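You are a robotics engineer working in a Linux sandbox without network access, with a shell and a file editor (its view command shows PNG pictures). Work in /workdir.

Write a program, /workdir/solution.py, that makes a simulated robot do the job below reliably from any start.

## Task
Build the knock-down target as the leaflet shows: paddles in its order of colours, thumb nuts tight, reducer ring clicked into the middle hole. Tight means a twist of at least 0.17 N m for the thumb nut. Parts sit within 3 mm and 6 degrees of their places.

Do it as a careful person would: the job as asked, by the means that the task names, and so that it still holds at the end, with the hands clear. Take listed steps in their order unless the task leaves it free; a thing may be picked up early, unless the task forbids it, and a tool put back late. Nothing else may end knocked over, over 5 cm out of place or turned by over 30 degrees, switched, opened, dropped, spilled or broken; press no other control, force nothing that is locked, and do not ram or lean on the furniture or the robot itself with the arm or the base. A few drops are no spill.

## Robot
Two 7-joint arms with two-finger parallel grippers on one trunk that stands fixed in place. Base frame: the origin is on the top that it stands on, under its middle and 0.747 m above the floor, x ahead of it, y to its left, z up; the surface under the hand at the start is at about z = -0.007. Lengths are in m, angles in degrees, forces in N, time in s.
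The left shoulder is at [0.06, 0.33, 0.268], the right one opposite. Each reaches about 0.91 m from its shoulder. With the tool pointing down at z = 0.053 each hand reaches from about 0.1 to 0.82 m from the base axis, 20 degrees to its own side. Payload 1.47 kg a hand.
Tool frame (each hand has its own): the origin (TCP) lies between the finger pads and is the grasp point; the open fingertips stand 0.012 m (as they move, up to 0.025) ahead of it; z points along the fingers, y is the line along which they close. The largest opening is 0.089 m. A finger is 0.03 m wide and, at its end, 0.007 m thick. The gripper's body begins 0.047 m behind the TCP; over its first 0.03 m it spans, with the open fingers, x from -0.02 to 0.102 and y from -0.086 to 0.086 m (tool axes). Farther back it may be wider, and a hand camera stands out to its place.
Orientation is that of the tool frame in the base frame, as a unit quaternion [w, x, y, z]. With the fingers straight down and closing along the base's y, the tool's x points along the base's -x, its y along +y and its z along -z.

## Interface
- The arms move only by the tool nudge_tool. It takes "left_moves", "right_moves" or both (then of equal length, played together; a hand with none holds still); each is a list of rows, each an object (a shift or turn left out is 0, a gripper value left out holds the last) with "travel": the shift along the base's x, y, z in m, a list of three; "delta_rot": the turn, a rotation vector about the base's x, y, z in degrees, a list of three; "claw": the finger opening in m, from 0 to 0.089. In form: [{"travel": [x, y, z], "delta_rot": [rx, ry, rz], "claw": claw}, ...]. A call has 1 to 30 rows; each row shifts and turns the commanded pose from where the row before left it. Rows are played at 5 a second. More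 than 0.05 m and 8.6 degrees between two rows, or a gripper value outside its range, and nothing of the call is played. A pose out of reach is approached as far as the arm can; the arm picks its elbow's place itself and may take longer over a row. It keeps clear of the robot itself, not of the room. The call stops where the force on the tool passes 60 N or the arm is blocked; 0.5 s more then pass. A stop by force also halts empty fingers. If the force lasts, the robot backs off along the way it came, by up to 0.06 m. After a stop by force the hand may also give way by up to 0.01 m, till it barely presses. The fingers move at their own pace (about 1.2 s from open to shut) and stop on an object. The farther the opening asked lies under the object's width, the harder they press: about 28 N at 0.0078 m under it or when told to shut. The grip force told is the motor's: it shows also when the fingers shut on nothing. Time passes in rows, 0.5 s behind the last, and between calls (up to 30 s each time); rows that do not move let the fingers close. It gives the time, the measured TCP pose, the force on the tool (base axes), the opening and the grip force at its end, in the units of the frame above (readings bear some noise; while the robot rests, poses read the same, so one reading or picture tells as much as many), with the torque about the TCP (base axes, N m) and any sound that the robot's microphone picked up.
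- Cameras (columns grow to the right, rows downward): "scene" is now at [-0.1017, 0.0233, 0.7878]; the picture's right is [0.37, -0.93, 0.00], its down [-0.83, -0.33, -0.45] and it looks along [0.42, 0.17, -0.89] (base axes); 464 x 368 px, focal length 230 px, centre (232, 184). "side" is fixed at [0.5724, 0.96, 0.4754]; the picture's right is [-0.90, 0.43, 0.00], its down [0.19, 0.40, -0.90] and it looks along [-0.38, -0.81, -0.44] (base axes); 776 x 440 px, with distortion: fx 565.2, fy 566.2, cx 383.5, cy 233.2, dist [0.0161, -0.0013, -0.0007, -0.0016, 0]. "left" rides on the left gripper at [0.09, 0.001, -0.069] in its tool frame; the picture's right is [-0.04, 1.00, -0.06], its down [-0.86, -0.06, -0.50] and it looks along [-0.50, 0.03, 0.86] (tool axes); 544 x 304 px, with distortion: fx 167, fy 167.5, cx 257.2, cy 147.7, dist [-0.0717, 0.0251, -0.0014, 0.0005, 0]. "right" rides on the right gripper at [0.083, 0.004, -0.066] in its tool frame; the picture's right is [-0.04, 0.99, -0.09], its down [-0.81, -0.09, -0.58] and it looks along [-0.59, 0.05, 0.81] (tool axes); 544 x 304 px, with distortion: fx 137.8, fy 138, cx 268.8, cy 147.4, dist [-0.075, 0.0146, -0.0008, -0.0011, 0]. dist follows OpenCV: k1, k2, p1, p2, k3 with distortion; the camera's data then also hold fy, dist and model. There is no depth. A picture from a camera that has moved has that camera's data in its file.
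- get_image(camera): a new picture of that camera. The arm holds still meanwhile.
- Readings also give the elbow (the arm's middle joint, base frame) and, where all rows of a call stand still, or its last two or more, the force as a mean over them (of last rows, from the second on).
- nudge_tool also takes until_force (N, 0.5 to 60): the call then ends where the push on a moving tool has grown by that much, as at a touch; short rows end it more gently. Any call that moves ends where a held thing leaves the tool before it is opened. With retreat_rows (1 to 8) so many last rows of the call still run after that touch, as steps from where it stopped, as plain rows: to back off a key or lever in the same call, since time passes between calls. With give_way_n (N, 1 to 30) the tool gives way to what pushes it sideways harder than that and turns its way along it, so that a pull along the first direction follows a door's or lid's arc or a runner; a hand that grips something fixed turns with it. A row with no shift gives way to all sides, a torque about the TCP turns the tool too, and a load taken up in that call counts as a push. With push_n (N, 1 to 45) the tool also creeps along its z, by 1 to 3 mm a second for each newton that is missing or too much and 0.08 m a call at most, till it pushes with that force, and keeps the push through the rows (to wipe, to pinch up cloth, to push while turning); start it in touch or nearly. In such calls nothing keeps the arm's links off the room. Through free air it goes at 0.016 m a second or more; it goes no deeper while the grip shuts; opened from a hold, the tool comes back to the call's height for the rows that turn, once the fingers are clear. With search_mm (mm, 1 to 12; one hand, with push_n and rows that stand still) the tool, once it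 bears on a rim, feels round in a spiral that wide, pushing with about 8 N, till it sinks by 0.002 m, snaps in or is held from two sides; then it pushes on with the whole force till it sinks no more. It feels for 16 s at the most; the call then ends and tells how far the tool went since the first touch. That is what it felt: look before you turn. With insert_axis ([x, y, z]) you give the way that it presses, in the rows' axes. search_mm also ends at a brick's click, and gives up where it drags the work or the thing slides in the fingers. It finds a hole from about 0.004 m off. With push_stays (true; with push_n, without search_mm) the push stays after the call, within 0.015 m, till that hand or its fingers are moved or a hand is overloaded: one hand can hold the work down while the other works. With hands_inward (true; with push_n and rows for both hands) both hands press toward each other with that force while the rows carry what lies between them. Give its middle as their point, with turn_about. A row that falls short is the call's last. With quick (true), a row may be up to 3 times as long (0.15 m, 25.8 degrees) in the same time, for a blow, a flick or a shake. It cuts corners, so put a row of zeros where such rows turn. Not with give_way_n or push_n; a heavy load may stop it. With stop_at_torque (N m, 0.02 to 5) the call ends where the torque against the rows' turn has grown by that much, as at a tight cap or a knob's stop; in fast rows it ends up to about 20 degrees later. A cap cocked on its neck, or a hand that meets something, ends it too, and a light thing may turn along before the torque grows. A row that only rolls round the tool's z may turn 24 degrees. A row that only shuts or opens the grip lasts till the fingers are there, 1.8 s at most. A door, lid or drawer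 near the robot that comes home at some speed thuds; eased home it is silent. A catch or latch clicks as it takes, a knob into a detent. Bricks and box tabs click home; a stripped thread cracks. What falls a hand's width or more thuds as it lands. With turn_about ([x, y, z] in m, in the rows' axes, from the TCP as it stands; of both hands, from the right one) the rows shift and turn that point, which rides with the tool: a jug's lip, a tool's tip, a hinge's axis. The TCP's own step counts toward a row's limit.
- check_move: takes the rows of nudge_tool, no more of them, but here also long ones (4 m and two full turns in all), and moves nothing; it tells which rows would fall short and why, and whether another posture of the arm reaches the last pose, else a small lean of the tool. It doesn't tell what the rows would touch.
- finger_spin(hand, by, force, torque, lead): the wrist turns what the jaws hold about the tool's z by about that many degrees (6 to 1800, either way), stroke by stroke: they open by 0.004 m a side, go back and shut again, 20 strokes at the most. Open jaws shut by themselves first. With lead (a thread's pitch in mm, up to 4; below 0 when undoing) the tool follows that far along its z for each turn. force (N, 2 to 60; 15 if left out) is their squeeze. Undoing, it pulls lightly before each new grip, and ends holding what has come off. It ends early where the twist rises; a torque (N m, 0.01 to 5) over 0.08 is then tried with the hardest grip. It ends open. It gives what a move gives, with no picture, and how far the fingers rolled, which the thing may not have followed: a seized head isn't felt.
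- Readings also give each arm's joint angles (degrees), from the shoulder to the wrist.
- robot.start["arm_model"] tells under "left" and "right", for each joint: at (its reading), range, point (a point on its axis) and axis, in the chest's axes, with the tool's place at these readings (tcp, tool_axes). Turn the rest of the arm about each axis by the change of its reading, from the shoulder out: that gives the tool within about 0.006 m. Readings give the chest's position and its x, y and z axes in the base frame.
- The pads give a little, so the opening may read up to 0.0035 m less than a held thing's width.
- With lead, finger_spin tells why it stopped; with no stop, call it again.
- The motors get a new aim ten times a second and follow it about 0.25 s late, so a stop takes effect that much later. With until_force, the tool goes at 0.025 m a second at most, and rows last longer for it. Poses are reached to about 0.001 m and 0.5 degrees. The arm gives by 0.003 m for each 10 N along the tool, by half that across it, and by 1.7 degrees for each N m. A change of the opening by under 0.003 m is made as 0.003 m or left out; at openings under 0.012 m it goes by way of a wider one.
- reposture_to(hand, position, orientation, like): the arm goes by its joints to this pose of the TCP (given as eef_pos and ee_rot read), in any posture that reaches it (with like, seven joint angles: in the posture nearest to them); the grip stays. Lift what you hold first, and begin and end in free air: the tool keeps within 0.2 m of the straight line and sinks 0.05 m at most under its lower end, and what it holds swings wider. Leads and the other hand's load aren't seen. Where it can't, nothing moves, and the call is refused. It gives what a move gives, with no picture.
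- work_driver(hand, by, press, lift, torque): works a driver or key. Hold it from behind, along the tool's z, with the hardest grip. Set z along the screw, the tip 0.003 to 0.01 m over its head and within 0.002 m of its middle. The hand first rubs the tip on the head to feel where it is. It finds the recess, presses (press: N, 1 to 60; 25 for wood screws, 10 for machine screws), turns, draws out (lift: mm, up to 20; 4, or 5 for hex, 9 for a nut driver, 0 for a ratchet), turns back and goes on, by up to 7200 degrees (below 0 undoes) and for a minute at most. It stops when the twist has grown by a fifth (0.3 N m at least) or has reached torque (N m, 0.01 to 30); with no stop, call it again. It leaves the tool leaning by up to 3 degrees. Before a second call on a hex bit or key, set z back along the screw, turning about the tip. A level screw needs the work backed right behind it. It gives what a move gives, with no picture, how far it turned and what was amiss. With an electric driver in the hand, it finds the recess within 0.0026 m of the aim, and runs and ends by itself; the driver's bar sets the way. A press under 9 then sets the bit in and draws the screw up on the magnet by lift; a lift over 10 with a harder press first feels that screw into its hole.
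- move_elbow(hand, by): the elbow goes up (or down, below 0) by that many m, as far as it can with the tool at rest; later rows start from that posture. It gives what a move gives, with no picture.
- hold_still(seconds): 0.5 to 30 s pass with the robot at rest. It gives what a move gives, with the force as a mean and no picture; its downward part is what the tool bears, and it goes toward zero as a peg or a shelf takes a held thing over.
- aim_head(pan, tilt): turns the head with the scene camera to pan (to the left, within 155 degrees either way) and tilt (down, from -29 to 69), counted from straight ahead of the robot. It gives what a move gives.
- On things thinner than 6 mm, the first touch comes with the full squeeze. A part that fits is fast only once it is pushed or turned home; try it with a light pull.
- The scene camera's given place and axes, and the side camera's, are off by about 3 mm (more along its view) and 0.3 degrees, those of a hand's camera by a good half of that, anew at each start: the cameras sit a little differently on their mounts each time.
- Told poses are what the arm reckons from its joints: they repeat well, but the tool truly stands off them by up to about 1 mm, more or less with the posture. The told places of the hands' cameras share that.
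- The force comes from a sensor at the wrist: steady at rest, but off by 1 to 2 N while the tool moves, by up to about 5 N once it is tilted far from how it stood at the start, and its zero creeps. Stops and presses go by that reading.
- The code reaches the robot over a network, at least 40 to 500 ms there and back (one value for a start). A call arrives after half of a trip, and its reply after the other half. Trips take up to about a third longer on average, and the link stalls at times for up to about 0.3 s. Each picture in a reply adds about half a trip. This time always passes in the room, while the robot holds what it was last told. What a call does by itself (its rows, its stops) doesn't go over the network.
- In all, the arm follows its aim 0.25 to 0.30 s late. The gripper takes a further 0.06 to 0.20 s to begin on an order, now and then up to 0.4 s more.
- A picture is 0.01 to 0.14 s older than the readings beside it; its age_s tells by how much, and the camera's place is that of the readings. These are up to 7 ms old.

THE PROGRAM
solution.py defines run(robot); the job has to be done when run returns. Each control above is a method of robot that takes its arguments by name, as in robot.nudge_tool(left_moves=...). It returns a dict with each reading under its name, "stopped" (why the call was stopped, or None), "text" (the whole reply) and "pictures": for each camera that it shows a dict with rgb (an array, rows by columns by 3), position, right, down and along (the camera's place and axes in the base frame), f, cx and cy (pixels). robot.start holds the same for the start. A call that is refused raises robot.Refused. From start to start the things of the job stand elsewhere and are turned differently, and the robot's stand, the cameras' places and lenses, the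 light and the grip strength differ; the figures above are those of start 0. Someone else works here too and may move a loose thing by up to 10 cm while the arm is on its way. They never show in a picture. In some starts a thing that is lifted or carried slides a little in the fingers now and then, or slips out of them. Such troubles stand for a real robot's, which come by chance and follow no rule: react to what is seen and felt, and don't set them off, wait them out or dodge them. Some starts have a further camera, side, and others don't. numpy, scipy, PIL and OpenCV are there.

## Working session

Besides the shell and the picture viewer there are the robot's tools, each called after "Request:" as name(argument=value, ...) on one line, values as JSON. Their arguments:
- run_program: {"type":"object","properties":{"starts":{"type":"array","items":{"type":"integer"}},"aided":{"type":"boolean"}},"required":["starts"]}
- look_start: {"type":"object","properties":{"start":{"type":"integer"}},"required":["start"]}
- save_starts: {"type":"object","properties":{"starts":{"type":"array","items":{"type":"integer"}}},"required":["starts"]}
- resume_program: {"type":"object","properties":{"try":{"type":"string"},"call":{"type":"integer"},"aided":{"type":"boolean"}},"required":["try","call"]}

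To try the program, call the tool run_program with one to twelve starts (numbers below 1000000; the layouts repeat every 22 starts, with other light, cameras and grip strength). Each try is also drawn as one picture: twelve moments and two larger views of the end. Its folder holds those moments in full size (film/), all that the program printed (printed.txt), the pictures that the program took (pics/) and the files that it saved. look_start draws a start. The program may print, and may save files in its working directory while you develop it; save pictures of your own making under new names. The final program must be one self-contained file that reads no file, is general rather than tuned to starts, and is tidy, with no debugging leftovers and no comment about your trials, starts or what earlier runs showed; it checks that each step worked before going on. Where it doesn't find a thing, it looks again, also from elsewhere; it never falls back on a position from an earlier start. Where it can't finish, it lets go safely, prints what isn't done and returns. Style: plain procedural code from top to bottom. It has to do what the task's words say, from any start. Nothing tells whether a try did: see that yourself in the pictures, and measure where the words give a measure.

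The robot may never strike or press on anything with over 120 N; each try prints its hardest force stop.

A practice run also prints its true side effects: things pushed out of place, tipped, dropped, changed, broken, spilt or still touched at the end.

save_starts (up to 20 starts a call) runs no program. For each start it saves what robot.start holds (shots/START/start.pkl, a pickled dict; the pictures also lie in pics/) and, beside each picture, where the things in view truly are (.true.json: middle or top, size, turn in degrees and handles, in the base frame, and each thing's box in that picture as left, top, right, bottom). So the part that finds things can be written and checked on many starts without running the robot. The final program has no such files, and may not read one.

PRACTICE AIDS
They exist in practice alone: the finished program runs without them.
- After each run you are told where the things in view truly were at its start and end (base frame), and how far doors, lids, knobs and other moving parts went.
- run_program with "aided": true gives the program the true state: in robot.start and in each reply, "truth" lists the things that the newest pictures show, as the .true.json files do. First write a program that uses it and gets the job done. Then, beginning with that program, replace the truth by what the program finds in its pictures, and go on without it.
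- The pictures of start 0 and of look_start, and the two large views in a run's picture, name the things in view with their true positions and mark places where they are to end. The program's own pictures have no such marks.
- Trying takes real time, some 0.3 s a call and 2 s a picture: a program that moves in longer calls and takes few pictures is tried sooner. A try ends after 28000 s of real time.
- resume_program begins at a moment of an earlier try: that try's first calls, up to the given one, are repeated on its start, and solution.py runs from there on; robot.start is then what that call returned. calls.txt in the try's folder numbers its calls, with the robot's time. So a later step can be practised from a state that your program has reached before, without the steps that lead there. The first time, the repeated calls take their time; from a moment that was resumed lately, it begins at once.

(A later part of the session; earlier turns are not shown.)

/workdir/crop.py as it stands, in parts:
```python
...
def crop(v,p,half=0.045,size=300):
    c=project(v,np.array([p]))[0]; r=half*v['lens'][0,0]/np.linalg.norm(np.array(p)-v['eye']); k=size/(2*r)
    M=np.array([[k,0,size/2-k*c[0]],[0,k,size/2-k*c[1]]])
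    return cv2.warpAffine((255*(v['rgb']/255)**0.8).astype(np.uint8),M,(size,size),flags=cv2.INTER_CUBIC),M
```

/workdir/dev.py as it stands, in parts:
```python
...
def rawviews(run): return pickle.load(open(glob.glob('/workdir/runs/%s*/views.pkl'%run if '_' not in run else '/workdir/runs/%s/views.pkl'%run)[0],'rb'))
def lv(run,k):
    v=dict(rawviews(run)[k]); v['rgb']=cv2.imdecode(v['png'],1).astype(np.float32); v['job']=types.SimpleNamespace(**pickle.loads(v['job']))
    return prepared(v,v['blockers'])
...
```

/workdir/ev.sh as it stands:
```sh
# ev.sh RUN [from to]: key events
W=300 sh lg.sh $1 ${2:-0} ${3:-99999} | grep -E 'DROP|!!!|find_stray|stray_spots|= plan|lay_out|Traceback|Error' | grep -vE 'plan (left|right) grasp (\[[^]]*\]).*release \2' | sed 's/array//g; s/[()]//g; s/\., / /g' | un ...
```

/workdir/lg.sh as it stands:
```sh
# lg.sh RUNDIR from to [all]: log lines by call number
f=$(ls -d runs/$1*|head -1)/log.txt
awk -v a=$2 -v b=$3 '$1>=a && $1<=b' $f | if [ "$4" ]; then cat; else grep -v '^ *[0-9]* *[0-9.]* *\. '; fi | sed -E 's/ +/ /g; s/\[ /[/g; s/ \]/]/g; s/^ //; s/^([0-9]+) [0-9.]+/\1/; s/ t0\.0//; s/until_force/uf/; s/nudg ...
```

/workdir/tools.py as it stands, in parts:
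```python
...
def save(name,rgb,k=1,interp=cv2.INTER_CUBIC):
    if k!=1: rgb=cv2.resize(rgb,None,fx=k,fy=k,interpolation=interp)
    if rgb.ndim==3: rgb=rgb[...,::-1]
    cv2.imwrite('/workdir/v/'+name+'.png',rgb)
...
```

```bash
cd /workdir && for s in 64 78; do echo == $s; W=150 sh ev.sh 026_start$s | tail -45; done
```

```text
== 64
497 = plan left grasp [421.9 323.1 29.6] y-30.0 release [370.6 301.9 78.8] y-77.8 t0.0 w25 checks 3
604 = plan right grasp [414.2 220.3 29.6] y0.0 release [260.4 307. 78.8] y-17.8 t0.0 w25 checks 5
709 = plan right grasp [417.2 55.3 29.6] y105.0 release [248. 82. 78.8] y87.0 t0.0 w25 checks 5
810 = plan right grasp [419.8 149.7 29.6] y105.0 release [358.9 76.4 78.8] y102.0 t0.0 w25 checks 5
821 !!! pick the nut slipped out of the fingers
851 = plan right grasp [480.4 184.4 29.6] y180.0 release [358.5 76.2 78.8] y132.0 t0.0 w25 checks 3
945 !!! screw_down the nut is stuck above the plate
987 = stray_spots []
1009 = find_strays [[358. 76.5 55.1] y-114.9 t90.0 merit 0.54 True TRUE [358. 76.] y-44.0 t180 z[0.042, 0.059]]
1009 > lay_out nut 
1015 = plan right grasp [373.4 95.7 76.8] y72.9 t31.5 release [321.7 -32.9 32.2] y35.1 t62.0 w25 checks 8
1023 !!! pick the fingers did not get hold of the nut
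1058 !!! screw_down the nut is not between the fingers
1100 = stray_spots []
1122 = find_strays [[358.6 76.4 55.8] y50.4 t90.0 merit 0.56 True TRUE [358. 76.] y-47.0 t180 z[0.042, 0.059]]
1122 > lay_out nut 
1128 = plan right grasp [378.2 91.1 77.5] y58.3 t31.5 release [321.7 -33. 32.2] y35.4 t62.0 w25 checks 8
1133 = plan right grasp [358.6 76.4 83.3] y-39.6 release [280. -60. 40.2] y-9.6 t0.0 w17 checks 3
1141 !!! pick the fingers did not get hold of the nut
1182 = stray_spots []
1204 = find_strays [[357.2 75.5 55.4] y-140.1 t90.0 merit 0.52 True TRUE [358. 76.] y-47.0 t180 z[0.042, 0.059]]
1204 > lay_out nut 
1210 = plan right grasp [379.2 86.4 77.1] y47.7 t31.5 release [319.7 -29.4 32.2] y24.9 t62.0 w25 checks 8
1218 !!! pick the fingers did not get hold of the nut
1255 = stray_spots []
1277 = find_strays [[358. 75.8 53.1] y22.1 merit 0.82 True TRUE [358. 76.] y-47.0 t180 z[0.042, 0.059]]
1277 > lay_out nut 
1283 = plan right grasp [363.5 62.2 75.4] y112.1 t15.0 release [334.3 -33.5 30.6] y67.1 t15.0 w25 checks 8
1292 !!! pick the nut slipped out of the fingers
1333 = stray_spots []
1355 = find_strays [[355. 75.2 55.5] y38.6 t90.0 merit 0.48 True TRUE [355. 75.] y-47.0 t180 z[0.042, 0.059]]
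1355 > lay_out nut 
1361 = plan right grasp [377.4 82.9 77.] y42.1 t31.5 release [318.8 -27.4 32.2] y19.3 t62.0 w25 checks 8
1369 !!! pick the fingers did not get hold of the nut
1411 = stray_spots []
1433 = find_strays [[355.5 73.7 55.8] y-64.2 t90.0 merit 0.50 True TRUE [355. 75.] y-47.0 t180 z[0.042, 0.059]]
1433 > lay_out nut 
1439 = plan right grasp [365.9 52.2 78.2] y-64.2 t28.0 release [319.8 -29.8 32.2] y25.8 t62.0 w25 checks 8
1447 !!! pick the fingers did not get hold of the nut
1483 = stray_spots []
1505 = find_strays [[354.9 74.1 55.2] y-77.4 t90.0 merit 0.54 True TRUE [355. 75.] y-47.0 t180 z[0.042, 0.059]]
1505 > lay_out nut 
1511 = plan right grasp [365.8 52.1 76.8] y-85.3 t31.5 release [318.1 -24.9 32.2] y12.6 t62.0 w25 checks 8
1516 = plan right grasp [346.1 72.2 82.7] y12.6 release [271.4 -57.3 40.2] y-17.4 t0.0 w17 checks 3
1525 !!! pick the nut slipped out of the fingers
== 78
756 = plan right grasp [384.9 102.7 29.2] y45.0 release [220.9 120.5 73.7] y58.8 t0.0 w23 checks 10
864 = plan right grasp [391.8 153.8 29.2] y105.0 release [319.3 117.3 73.7] y103.3 t0.0 w23 checks 5
877 !!! carry the nut slipped out of the fingers
908 = plan right grasp [424.9 148.6 29.2] y135.0 release [319.4 117.3 73.7] y133.3 t0.0 w23 checks 4
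919 !!! pick the nut slipped out of the fingers
950 = plan right grasp [424.8 147.8 29.2] y105.0 release [319.3 117.2 73.7] y103.3 t0.0 w23 checks 3
1050 !!! screw_down the nut is stuck above the plate
1092 = stray_spots []
1114 = find_strays [[320.1 117.4 50.2] y46.4 t90.0 merit 0.61 True TRUE [319. 117.] y143.0 t180 z[0.034, 0.05]]
1114 > lay_out nut 
1120 = plan right grasp [341.4 131.3 71.9] y54.2 t31.5 release [304.5 3.7 32.2] y46.4 t62.0 w23 checks 8
1128 !!! pick the fingers did not get hold of the nut
1169 = stray_spots []
1191 = find_strays [[320.2 117.4 49.9] y-119.5 t90.0 merit 0.59 True TRUE [319. 117.] y143.0 t180 z[0.034, 0.05]]
1191 > lay_out nut 
1197 = plan right grasp [342.1 133.4 69.3] y75.4 t40.1 release [336. 4.3 32.2] y135.5 t62.0 w23 checks 8
1202 = plan right grasp [320.2 117.4 77.4] y150.5 release [240. -40. 38.9] y120.5 t0.0 w15 checks 3
1211 !!! pick the nut slipped out of the fingers
1252 = stray_spots []
1274 = find_strays [[316.3 113.6 49.8] y-114.8 t90.0 merit 0.60 True TRUE [316. 114.] y142.0 t180 z[0.034, 0.05]]
1274 > lay_out nut 
1280 = plan right grasp [336.9 131.4 69.3] y80.1 t40.1 release [337.3 5.6 32.2] y140.2 t62.0 w23 checks 8
1288 !!! pick the fingers did not get hold of the nut
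1329 = stray_spots []
1351 = find_strays [[316.9 114.8 50.1] y41.7 t90.0 merit 0.61 True TRUE [316. 114.] y142.0 t180 z[0.034, 0.05]]
1351 > lay_out nut 
1357 = plan right grasp [339.2 126.9 71.8] y49.6 t31.5 release [299.9 9.9 32.2] y26.7 t62.0 w23 checks 8
1362 = plan right grasp [316.9 114.8 77.6] y131.7 release [240. -40. 38.9] y101.7 t0.0 w15 checks 3
1371 !!! pick the nut slipped out of the fingers
1413 = stray_spots []
1435 = find_strays [[314.2 110.8 50.1] y60.7 t90.0 merit 0.57 True TRUE [313. 110.] y141.0 t180 z[0.034, 0.05]]
1435 > lay_out nut 
1441 = plan right grasp [336.1 126.9 69.6] y75.6 t40.1 release [284.3 3.9 32.2] y45.7 t62.0 w23 checks 8
1449 !!! pick the fingers did not get hold of the nut
1490 = stray_spots []
1512 = find_strays [[313.1 109.3 49.7] y-121.5 t90.0 merit 0.62 True TRUE [313. 110.] y141.0 t180 z[0.034, 0.05]]
1512 > lay_out nut 
1518 = plan right grasp [331. 127.4 71.4] y66.3 t31.5 release [288.3 0.8 32.2] y58.5 t62.0 w23 checks 8
1523 = plan right grasp [313.1 109.3 77.2] y148.5 release [240. -40. 38.9] y118.5 t0.0 w15 checks 3
1531 !!! pick the fingers did not get hold of the nut
1572 = stray_spots []
1594 = find_strays [[313.3 109.9 49.8] y178.6 t90.0 merit 0.62 True TRUE [313. 110.] y141.0 t180 z[0.034, 0.05]]
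1594 > lay_out nut 
1600 = plan right grasp [337.5 89.9 61.] y23.4 t63.8 release [283.7 4.5 32.2] y43.6 t62.0 w23 checks 8
1608 !!! pick the fingers did not get hold of the nut
```

View /workdir/runs/026_start64/film.png

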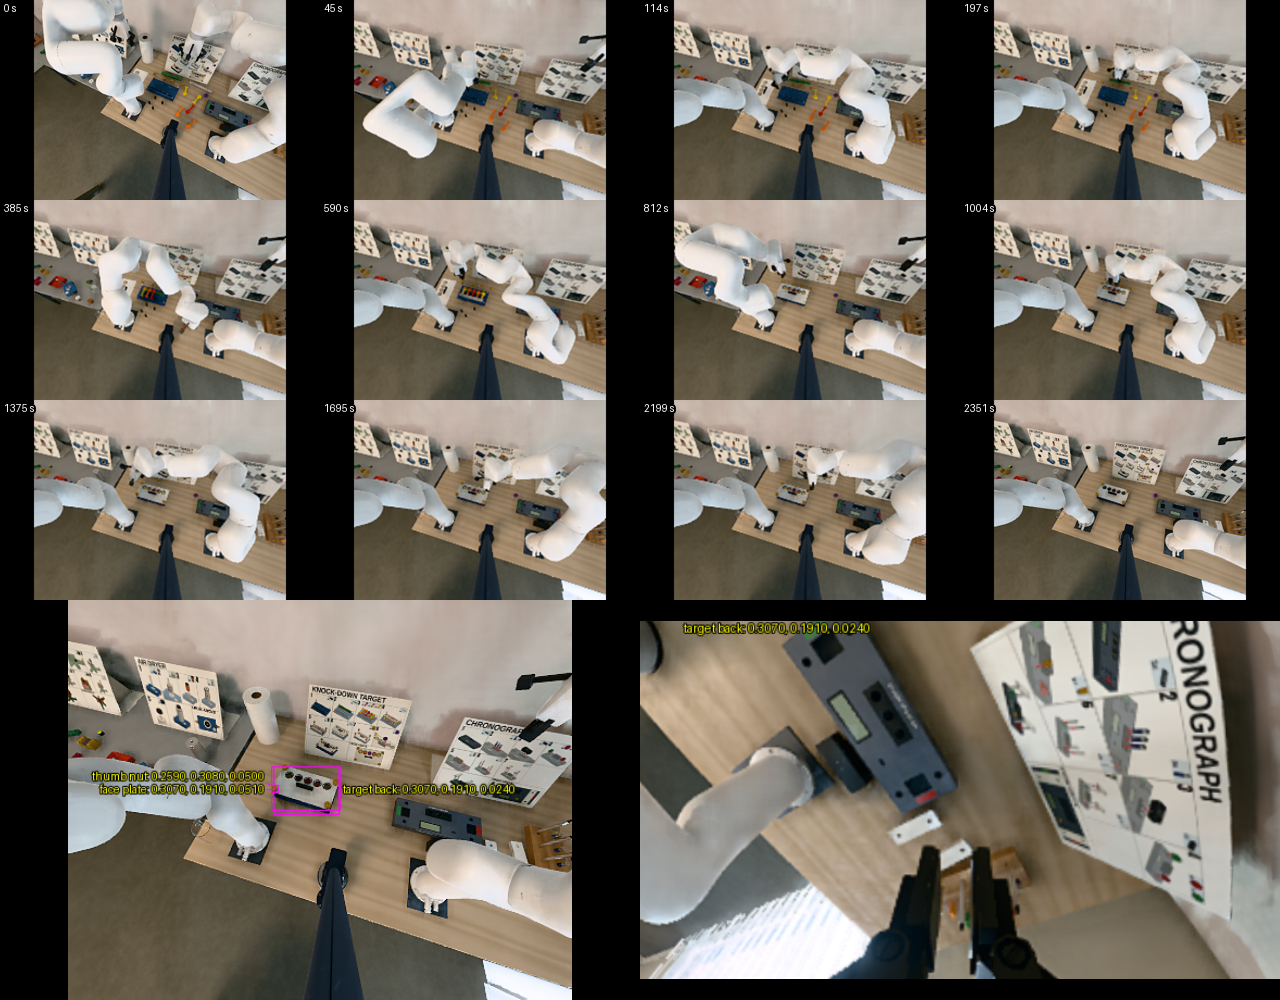

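```bash
cd /workdir; W=220 sh lg.sh 026_start64 810 875 all | grep -v check | head -70; W=220 sh lg.sh 026_start64 930 960 all
```

```text
812 = look #89
812 = fit plate sup 0.98 d [0. -0.2 0.] r[0. 0. 0.] at [309.4 192. 46.1] y-3.0 TRUE [310. 192.] y-93.0 t0 z[0.04, 0.063]
812 > pick right nut 
813 . r 1 [309.5 192.6 189.9] y64.4 t0.2 F [-0.6, 0.6, 0.0] M [-0.07, -0.1, -0.01] g 0.0703 0.1 E-0/52 
814 . r 6 [419.6 150.2 114.4] y105.4 t0.1 F [-1.0, 0.4, 0.3] M [-0.02, -0.14, -0.01] g 0.0703 0.0 E-1/49 
816 = look #90
816 = fit nut sup 0.93 d [0.3 -2.2 0.] r[0. 0. 0.] at [420.1 149.5 0.] y0.0 TRUE [420. 151.] y-173.0 t0 z[-0.006, 0.011]
816 = find_parts nut [0.91 ]
817 . r 1 [419.9 149.7 114.5] y105.2 t0.2 F [-1.0, 0.3, 0.1] M [-0.03, -0.15, 0.0] g 0.0357 0.1 E-1/49 
818 . r 13 uf: 6 [420.3 149.2 49.9] y105.2 t0.2 F [-0.7, 0.2, 0.2] M [-0.01, -0.11, 0.0] g 0.0357 0.1 E-1/47 
819 . r 7 uf: 6 [419.8 149.1 29.9] y104.7 t0.2 F [-1.1, 0.1, 0.2] M [-0.01, -0.16, 0.0] g 0.0357 0.0 E-1/46 
820 . r 1 [419.8 149.1 29.8] y104.7 t0.2 F [-1.0, 0.3, -0.1] M [-0.05, -0.16, -0.01] g 0.0259 24.1 E-1/46 
821 . r 5 [419.7 149.4 114.4] y104.7 t0.2 F [-0.7, 0.3, 0.1] M [-0.03, -0.11, -0.01] g 0.0164 0.1 E-1/49 TRUE [420. 151.] y-173.0 t0 z[-0.006, 0.011] @5 the held thing left the tool
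821 !!! pick the nut slipped out of the fingers
821 > back_off
822 . r 1 [419.9 149.4 114.2] y104.7 t0.2 F [-0.8, 0.5, -0.2] M [-0.06, -0.12, -0.01] g 0.0224 0.2 E-1/49 
823 . r 2 [419.6 148.9 170.1] y104.7 t0.2 F [-0.6, 0.2, -0.3] M [-0.02, -0.1, 0.0] g 0.0224 0.0 E-1/50 
823 > do_step nut (53, -108, 47)
823 > look_again nut (53, -108, 47)
823 > ready right
824 . r 6 [309.7 192. 190.5] y64.5 t0.3 F [-0.8, 0.4, 0.4] M [-0.03, -0.14, 0.0] g 0.0224 0.1 E-0/52 
825 . repos r 0 [309.4 192.3 190.3] y64.7 t0.1 F [-0.8, 0.4, 0.2] M [-0.03, -0.13, 0.0] g 0.0224 0.0 E-1/52 
827 = look #91
827 = fit plate sup 0.97 d [-0.4 0. 0.] r[0. 0. -0.] at [308.9 192. 46.1] y-3.0 TRUE [310. 192.] y-93.0 t0 z[0.04, 0.063]
827 > survey
827 > ready right
828 . r 1 [309.1 192.3 189.3] y64.2 t0.1 F [-0.7, 0.2, 0.4] M [-0.01, -0.1, -0.01] g 0.0224 0.1 E-1/52 
829 . repos r 0 [309.4 192.2 190.4] y64.2 t0.1 F [-0.8, 0.2, 0.5] M [0.0, -0.13, -0.01] g 0.0224 0.0 E-1/52 
830 . r 1 [309.4 192.3 190.3] y64.6 t0.1 F [-0.8, 0.1, 0.3] M [0.01, -0.13, 0.0] g 0.0889 0.0 E-1/52 
831 . r 1 [309. 191.2 218.9] y64.6 t0.1 F [-0.6, 0.2, 0.4] M [0.0, -0.1, -0.03] g 0.0889 0.1 E-1/52 
832 . r 7 [310.6 327.6 181.6] y90.3 t24.9 F [-1.1, 0.0, 0.0] M [0.02, -0.16, -0.07] g 0.0889 0.1 E-3/48 
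834 = look #92
835 . r 4 [309.2 191.8 181.7] y90.2 t25.1 F [-1.2, 0.5, 0.0] M [-0.03, -0.17, -0.09] g 0.0889 0.1 E-2/55 
837 = look #93
838 . r 4 [309.7 56.5 180.7] y90.1 t25.1 F [-1.0, 0.0, -0.1] M [0.02, -0.14, -0.07] g 0.0889 0.2 E1/56 
840 = look #94
841 . r 4 [309.8 -79. 181.1] y90.2 t25.1 F [-1.1, 0.4, 0.1] M [-0.03, -0.15, -0.09] g 0.0889 0.1 E2/55 
843 = look #95
844 . r 4 [309.9 -213.3 181.1] y90.2 t25.1 F [-1.0, 0.5, -0.5] M [-0.04, -0.13, -0.08] g 0.0889 0.0 E0/52 
846 = look #96
846 = fit ring sup 0.81 d [-0.9 1.1 0.] r[0. 0. 0.] at [399.1 -160.9 0.] y0.0 
846 = find_parts ring [0.86 ]
846 = fit nut sup 0.70 d [2.4 0.4 0.] r[0. 0. 0.] at [480.4 184.4 0.] y0.0 TRUE [420. 151.] y-173.0 t0 z[-0.006, 0.011]
846 = find_parts nut [0.74 ]
846 > ready right
847 . r 12 [309.3 193.1 189.9] y64.1 t0.2 F [-0.8, 0.6, 0.1] M [-0.05, -0.13, 0.0] g 0.0889 0.1 E-5/51 
848 . repos r 0 [309. 192.4 190.1] y64.6 t0.1 F [-0.9, 0.3, 0.0] M [-0.02, -0.14, -0.01] g 0.0889 0.1 E-0/52 
853 = look #97
853 = fit plate sup 0.97 d [0.2 0. 0.] r[0. 0. -0.] at [309.2 192. 46.1] y-3.0 TRUE [310. 192.] y-93.0 t0 z[0.04, 0.063]
853 > pick right nut 
854 . r 1 [309.3 192.2 189.9] y64.6 t0.1 F [-1.2, 0.2, -0.3] M [-0.02, -0.19, 0.0] g 0.07 0.0 E-0/52 
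855 . r 15 [480.7 184.4 114.9] y179.9 t0.2 F [-1.0, 0.1, 0.2] M [0.02, -0.15, 0.0] g 0.07 0.1 E-3/43 
857 = look #98
857 = fit nut sup 0.76 d [0. 0.5 0.] r[0. 0. 0.] at [480.5 184.9 0.] y0.0 TRUE [420. 151.] y-173.0 t0 z[-0.006, 0.011]
857 = find_parts nut [0.81 ]
858 . r 1 [480.6 184.1 114.6] y179.7 t0.4 F [-1.2, 0.0, -0.1] M [0.01, -0.18, 0.0] g 0.0347 0.1 E-3/43 
859 . r 14 uf: 6 [480.2 184.7 49.2] y-179.8 t0.2 F [-0.9, 0.2, -0.1] M [-0.01, -0.14, 0.0] g 0.0347 0.1 E-3/41 
860 . r 7 uf: 6 [480.6 184.9 29.] y-179.8 t0.3 F [-0.9, 0.3, 0.2] M [-0.02, -0.14, 0.0] g 0.0347 0.0 E-3/40 
861 . r 1 [480.5 185. 29.4] y-179.8 t0.2 F [-0.8, -0.1, 0.0] M [0.04, -0.13, 0.0] g 0.0245 27.7 E-3/40 
862 . r 5 [480.5 185. 114.7] y-179.8 t0.3 F [-0.7, 0.1, -0.7] M [0.01, -0.11, -0.02] g 0.0245 27.3 E-3/43 TRUE [483. 185.] y68.0 t180 z[0.08, 0.097]
862 > carry right
863 = way_round [array([403., 74.])]
864 . r 9 [358.1 75.6 114.5] y132.0 t0.4 F [-0.8, 0.1, -0.7] M [0.01, -0.12, -0.01] g 0.0245 26.9 E-2/54 TRUE [360. 74.] y20.0 t180 z[0.079, 0.096]
864 > insert right nut (53, -108, 47)
866 = look #99
866 = fit plate sup 0.97 d [-0.2 -0. 0.] r[0. 0. 0.1] at [308.9 192. 46.1] y-2.9 TRUE [310. 192.] y-93.0 t0 z[0.04, 0.063]
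867 . r 4 uf: 6 [358.1 76.8 98.8] y132.0 t0.3 F [-0.6, 0.1, -0.3] M [0.0, -0.11, 0.01] g 0.0245 27.7 E-2/53 TRUE [360. 75.] y20.0 t180 z[0.064, 0.081]
868 . r 1 [358.5 76.6 94.2] y132.0 t0.4 F [-0.9, 0.5, -0.8] M [-0.06, -0.16, 0.01] g 0.0245 27.7 E-2/53 TRUE [360. 75.] y20.0 t180 z[0.059, 0.076]
869 . r 14 uf: 6 [359.2 76.6 89.9] y132.0 t0.2 F [-0.9, 0.3, 0.2] M [0.0, -0.17, 0.0] g 0.0245 27.4 E-2/53 TRUE [361. 76.] y20.0 t180 z[0.055, 0.072] @8 TOUCH
870 . r 8 push_n: 8 [359.4 76.8 89.9] y132.0 t0.3 F [-2.4, -1.3, 8.9] M [-0.06, -0.12, 0.0] g 0.0245 27.6 E-2/53 TRUE [361. 76.] y20.0 t180 z[0.055, 0.072]
930 . r 1 [357.8 76.3 78.4] y-176.9 t0.4 F [0.2, -2.4, 0.6] M [-0.07, -0.1, 0.18] g 0.0259 27.9 E-2/53 
931 . r 1 [357.8 76.2 78.3] y179.8 t0.2 F [0.0, -2.1, 0.7] M [-0.05, -0.12, 0.11] g 0.0259 27.7 E-2/53 
932 . r 1 [357.8 76.3 78.3] y177.3 t0.5 F [-0.3, -2.2, 0.5] M [-0.04, -0.11, 0.1] g 0.0259 28.0 E-2/53 
933 . r 1 [357.7 76.3 78.3] y174.0 t0.5 F [-0.7, -2.5, 0.6] M [-0.02, -0.19, 0.05] g 0.0259 27.6 E-2/53 
934 . r 1 [357. 76.3 78.4] y170.7 t0.5 F [-3.2, -0.7, -0.1] M [0.0, -0.1, -0.06] g 0.0255 28.2 E-2/53 
935 . r 1 [357.7 76. 78.4] y167.8 t0.4 F [-2.7, -0.7, -0.2] M [-0.06, -0.08, -0.04] g 0.0252 28.6 E-2/53 
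936 . r 1 [358. 75.8 78.6] y164.5 t0.3 F [-1.5, 0.0, -0.1] M [0.01, -0.08, -0.1] g 0.0248 28.3 E-2/53 
937 . r 1 [358.1 75.8 78.7] y161.9 t0.3 F [-0.6, 0.5, -0.3] M [-0.06, -0.14, 0.05] g 0.0245 28.2 E-2/53 
938 . r 1 [357.8 75.9 78.7] y159.3 t0.3 F [-0.4, 0.3, 0.0] M [-0.07, -0.01, 0.28] g 0.0245 27.9 E-2/53 
939 . r 1 [357.7 75.9 78.7] y156.5 t0.3 F [-0.7, 0.0, -0.2] M [0.04, -0.17, 0.39] g 0.0245 27.9 E-2/53 
939 = tighten 0.28 of 0.27
940 . r 1 [357.6 75.9 78.5] y156.0 t0.3 F [-0.7, 0.4, -0.1] M [-0.05, -0.11, 0.0] g 0.0357 0.2 E-2/53 
941 . r 3 [357.3 76.1 129.2] y155.9 t0.3 F [-0.6, 0.4, -0.1] M [-0.06, -0.11, -0.01] g 0.0357 0.1 E-1/54 
942 . r 9 [358.4 76.7 151.4] y86.8 t0.3 F [-0.8, 0.5, -0.3] M [-0.05, -0.13, 0.0] g 0.0357 0.0 E-1/54 
943 . r 1 [358.4 76.8 151.4] y86.8 t0.3 F [-0.6, 0.3, -0.5] M [-0.02, -0.1, -0.01] g 0.0157 0.0 E-1/54 
944 . r 10 uf: 6 [357.9 76.5 102.7] y86.8 t0.3 F [-1.1, 0.3, -0.1] M [-0.02, -0.17, 0.0] g 0.0157 0.0 E-1/53 
945 . r 20 uf: 5 [358. 75.7 85.8] y86.8 t0.5 F [-0.6, -0.2, -0.1] M [0.05, -0.1, 0.0] g 0.0157 0.1 E-1/53 @18 TOUCH
945 = touch -5.5
945 !!! screw_down the nut is stuck above the plate
945 > back_off
946 . r 1 [358.1 75.6 85.8] y86.7 t0.5 F [-1.0, 0.1, -0.2] M [0.01, -0.16, 0.0] g 0.0217 0.1 E-1/53 
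947 . r 3 [357.9 75.1 169.8] y86.7 t0.5 F [-0.6, 0.1, -0.6] M [0.0, -0.1, -0.01] g 0.0217 0.0 E-1/55 
947 > do_step nut (53, -108, 47)
947 > hover nut (53, -108, 47)
947 > ready right
948 . r 1 [358.1 75.4 169.6] y86.7 t0.5 F [-0.8, 0.1, -0.4] M [0.0, -0.12, 0.0] g 0.0217 0.0 E-1/55 
949 . r 4 [309.8 192.5 189.2] y64.7 t0.4 F [-0.8, 0.3, 0.0] M [-0.03, -0.13, 0.0] g 0.0217 0.1 E-2/52 
950 . repos r 0 [309. 192.2 190.1] y64.8 t0.2 F [-0.8, 0.0, -0.1] M [0.02, -0.13, 0.0] g 0.0217 0.1 E-0/52 
953 = plan right grasp [358.2 76.1 84.] y116.9 release [358.2 76.1 84.] y116.9 t0.0 w25 checks 5
954 . r 1 [309.1 192.1 189.9] y64.4 t0.2 F [-0.7, 0.3, 0.1] M [-0.02, -0.11, 0.0] g 0.0703 0.0 E-0/52 
956 = look #102
956 = fit plate sup 0.98 d [0.2 -0. 0.] r[0. 0. 0.] at [309.1 192. 46.1] y-3.1 TRUE [310. 192.] y-93.0 t0 z[0.04, 0.063]
957 . r 7 [358.2 75.6 174.] y117.0 t0.3 F [-0.7, 0.1, -0.3] M [0.0, -0.11, 0.0] g 0.0703 0.0 E-0/55 
959 = look #103
959 = fit plate sup 0.96 d [-0.2 -0.1 0.] r[0. 0. 0.] at [308.9 191.9 46.1] y-3.1 TRUE [310. 192.] y-93.0 t0 z[0.04, 0.063]
959 = fit nut sup 0.46 d [-1.9 2.7 0.] r[0. 0. 0.] at [356.4 78.7 54.4] y-48.1 TRUE [358. 76.] y-44.0 t180 z[0.042, 0.059]
959 = seen_seated True
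960 . r 1 [358.1 76.4 151.6] y116.9 t0.3 F [-0.7, 0.2, -0.2] M [-0.01, -0.1, 0.0] g 0.0703 0.0 E-1/54 
```

```bash
cd /workdir && cat dev.py crop.py t9.py
```

```text
import glob,pickle,time
from tools import save,grid as mosaic,truth
exec(compile(''.join(open(f).read() for f in sorted(glob.glob('/workdir/src/*.py'))),'all.py','exec'))
open('/workdir/all.py','w').write(''.join(open(f).read() for f in sorted(glob.glob('/workdir/src/*.py'))))
np.set_printoptions(suppress=True,precision=2,linewidth=170)
import m1
RUNS=m1.RUNS; tb=m1.tb
CAL=pickle.load(open('/workdir/cal.pkl','rb'))
def views(r,tags=None):
    return [prepared(corrected(v,CAL[r,v['cam']][:6]) if v['cam']!='scene' else v,v['blockers']) for v in m1.loadv(r) if tags is None or v['tag'] in tags]
def overlay(v,things,scale,k=3):
    im=cv2.resize((255*(v['rgb']/255)**0.75).astype(np.uint8),None,fx=k,fy=k,interpolation=cv2.INTER_CUBIC)
    for t in things:
        for p in project(v,edge_rows(t['kind'],t['pose'],scale,v)[:,0]): cv2.circle(im,tuple(np.round((p+.5)*k-.5).astype(int).tolist()),1,(255,0,255),-1)
    return im
import functools as _ft
@_ft.lru_cache(4)
def rawviews(run): return pickle.load(open(glob.glob('/workdir/runs/%s*/views.pkl'%run if '_' not in run else '/workdir/runs/%s/views.pkl'%run)[0],'rb'))
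def lv(run,k):
    v=dict(rawviews(run)[k]); v['rgb']=cv2.imdecode(v['png'],1).astype(np.float32); v['job']=types.SimpleNamespace(**pickle.loads(v['job']))
    return prepared(v,v['blockers'])
def edgeplot(v,things,scale,k=2):
    im=cv2.resize((255*(v['rgb']/255)**0.8).astype(np.uint8),None,fx=k,fy=k,interpolation=cv2.INTER_CUBIC)
    for t in things:
        rows=edge_rows(t['kind'],t['pose'],scale,v)
        if len(rows)<2: continue
        f,a,d=nearest_edges(v,rows,2); p=project(v,rows[:,0])
        al=max(.8,.0008*v['lens'][0,0]/np.linalg.norm(t['pose'][:3,3]-v['eye']))
        for q,m,dd in zip(p,np.linalg.norm(p-f,axis=1),d): cv2.circle(im,tuple(np.round((q+.5)*k-.5).astype(int).tolist()),1,(255,0,0) if dd<=.15 else (255,0,255) if m>al else (0,255,0),-1)
    return im
from dev import *
def crop(v,p,half=0.045,size=300):
    c=project(v,np.array([p]))[0]; r=half*v['lens'][0,0]/np.linalg.norm(np.array(p)-v['eye']); k=size/(2*r)
    M=np.array([[k,0,size/2-k*c[0]],[0,k,size/2-k*c[1]]])
    return cv2.warpAffine((255*(v['rgb']/255)**0.8).astype(np.uint8),M,(size,size),flags=cv2.INTER_CUBIC),M
from bench import *
def cropedge(v,thing,scale,p,half=.035,size=240):
    im,M=crop(v,p,half,size); rows=edge_rows(thing['kind'],thing['pose'],scale,v)
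    if len(rows)>1:
        f,a,d=nearest_edges(v,rows,2); q=project(v,rows[:,0]); al=max(.8,.0008*v['lens'][0,0]/np.linalg.norm(np.array(p)-v['eye']))
        for x,y,m,dd in zip(q,f,np.linalg.norm(q-f,axis=1),d):
            P=lambda z:tuple(np.round(M@[*z,1]).astype(int).tolist()); c=(255,0,0) if dd<=.15 else (255,0,255) if m>al else (0,255,0)
            cv2.circle(im,P(x),2,c,-1); cv2.line(im,P(x),P(y),c,1)
    return im
if __name__=='__main__':
    rows=[]
    for run,k,p,yaw,tilt in [('021_start8',72,(.2272,.0685,.008),61,90),('021_start10',63,(.302,.0605,.012),15,73),('021_start2',68,(.2085,.1645,.0085),78,90)]:
        V=[lv(run,i) for i in range(k,k+5)]; s=V[0]['job'].scale
        pose=flat(*p,yaw if tilt==90 else -23)@frame(rotation=turn((0,tilt,0)))@frame((0,0,-.018*s))
        r=fit(V,'spacer',pose,s,(.004,.004,.004,0,0,6)); print(r['support'],(r['pose']-pose)[:3,3]*1e3)
        rows.append(np.hstack([cropedge(v,dict(kind='spacer',pose=pose),s,p) for v in V]))
    ims=[]
    for run in ['021_start1','021_start10','021_start8']:
        R=rawviews(run); k=next(i for i in range(len(R)) if pickle.loads(R[i]['job'])['loose']); SV,J0=stockviews(run,k)
        cl=clutter_distances(SV,assembly(J0)+J0.loose,J0.scale)
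        ims.append(cv2.resize(np.repeat(np.where(cl<0,0,np.clip(100+cl*2000,0,255))[::-1,::-1,None],3,-1).astype(np.uint8),(400,275)))
    save('a',np.vstack(rows+[np.hstack(ims)]))
```

```bash
cd /workdir; grep -h -o '"tilt": [0-9]*' shots/*/pics/*.true.json shots/*/*.true.json 2>/dev/null | sort | uniq -c; cat > t20.py <<'E'
from crop import *
ims=[]
R=rawviews('026_start64')
for k in (90,98): v=lv('026_start64',k); ims.append(crop(v,(.42,.15,.008) if k==90 else (.4805,.185,.008),.025)[0])
ks=[i for i,r in enumerate(R) if 987<r['n']<=1009]
for k in ks: ims.append(crop(lv('026_start64',k),(.358,.076,.057),.025)[0])
R=rawviews('026_start78'); ks=[i for i,r in enumerate(R) if 1092<r['n']<=1114]
for k in ks: ims.append(crop(lv('026_start78',k),(.32,.117,.05),.025)[0])
save('a',mosaic(ims[:12],4))
E
python3 t20.py
```

```text
   2560 "tilt": 0
```

View /workdir/v/a.png

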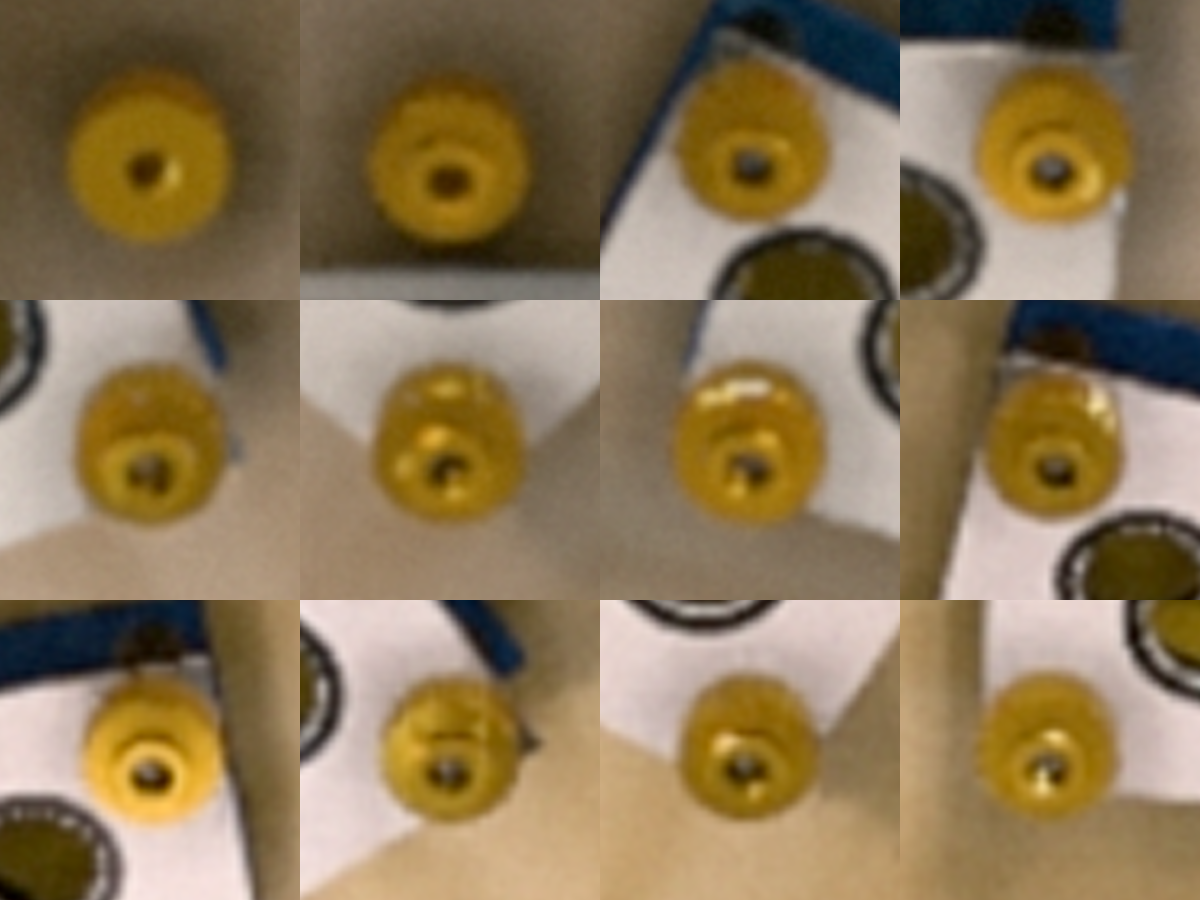

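```bash
cd /workdir && cat > t20.py <<'E'
from crop import *
import glob
best=[]
for d in sorted(glob.glob('runs/026_*')):
    R=rawviews(d[5:]); print(d,[round(R[i]['lens'][0,0]) for i in (0,6)])
    best.append((R[6]['lens'][0,0],d[5:]))
r=max(best)[1]
v=lv(r,17); save('a',cv2.resize(v['rgb'].astype(np.uint8),None,fx=1400/v['rgb'].shape[1],fy=1400/v['rgb'].shape[1],interpolation=cv2.INTER_CUBIC))
E
python3 t20.py
```

```text
runs/026_start62 [133, 183]
runs/026_start63 [159, 135]
runs/026_start64 [182, 232]
runs/026_start65 [164, 170]
runs/026_start67 [154, 156]
runs/026_start68 [151, 170]
runs/026_start71 [144, 164]
runs/026_start72 [250, 168]
runs/026_start74 [155, 138]
runs/026_start76 [260, 214]
runs/026_start78 [184, 176]
runs/026_start83 [152, 162]
```

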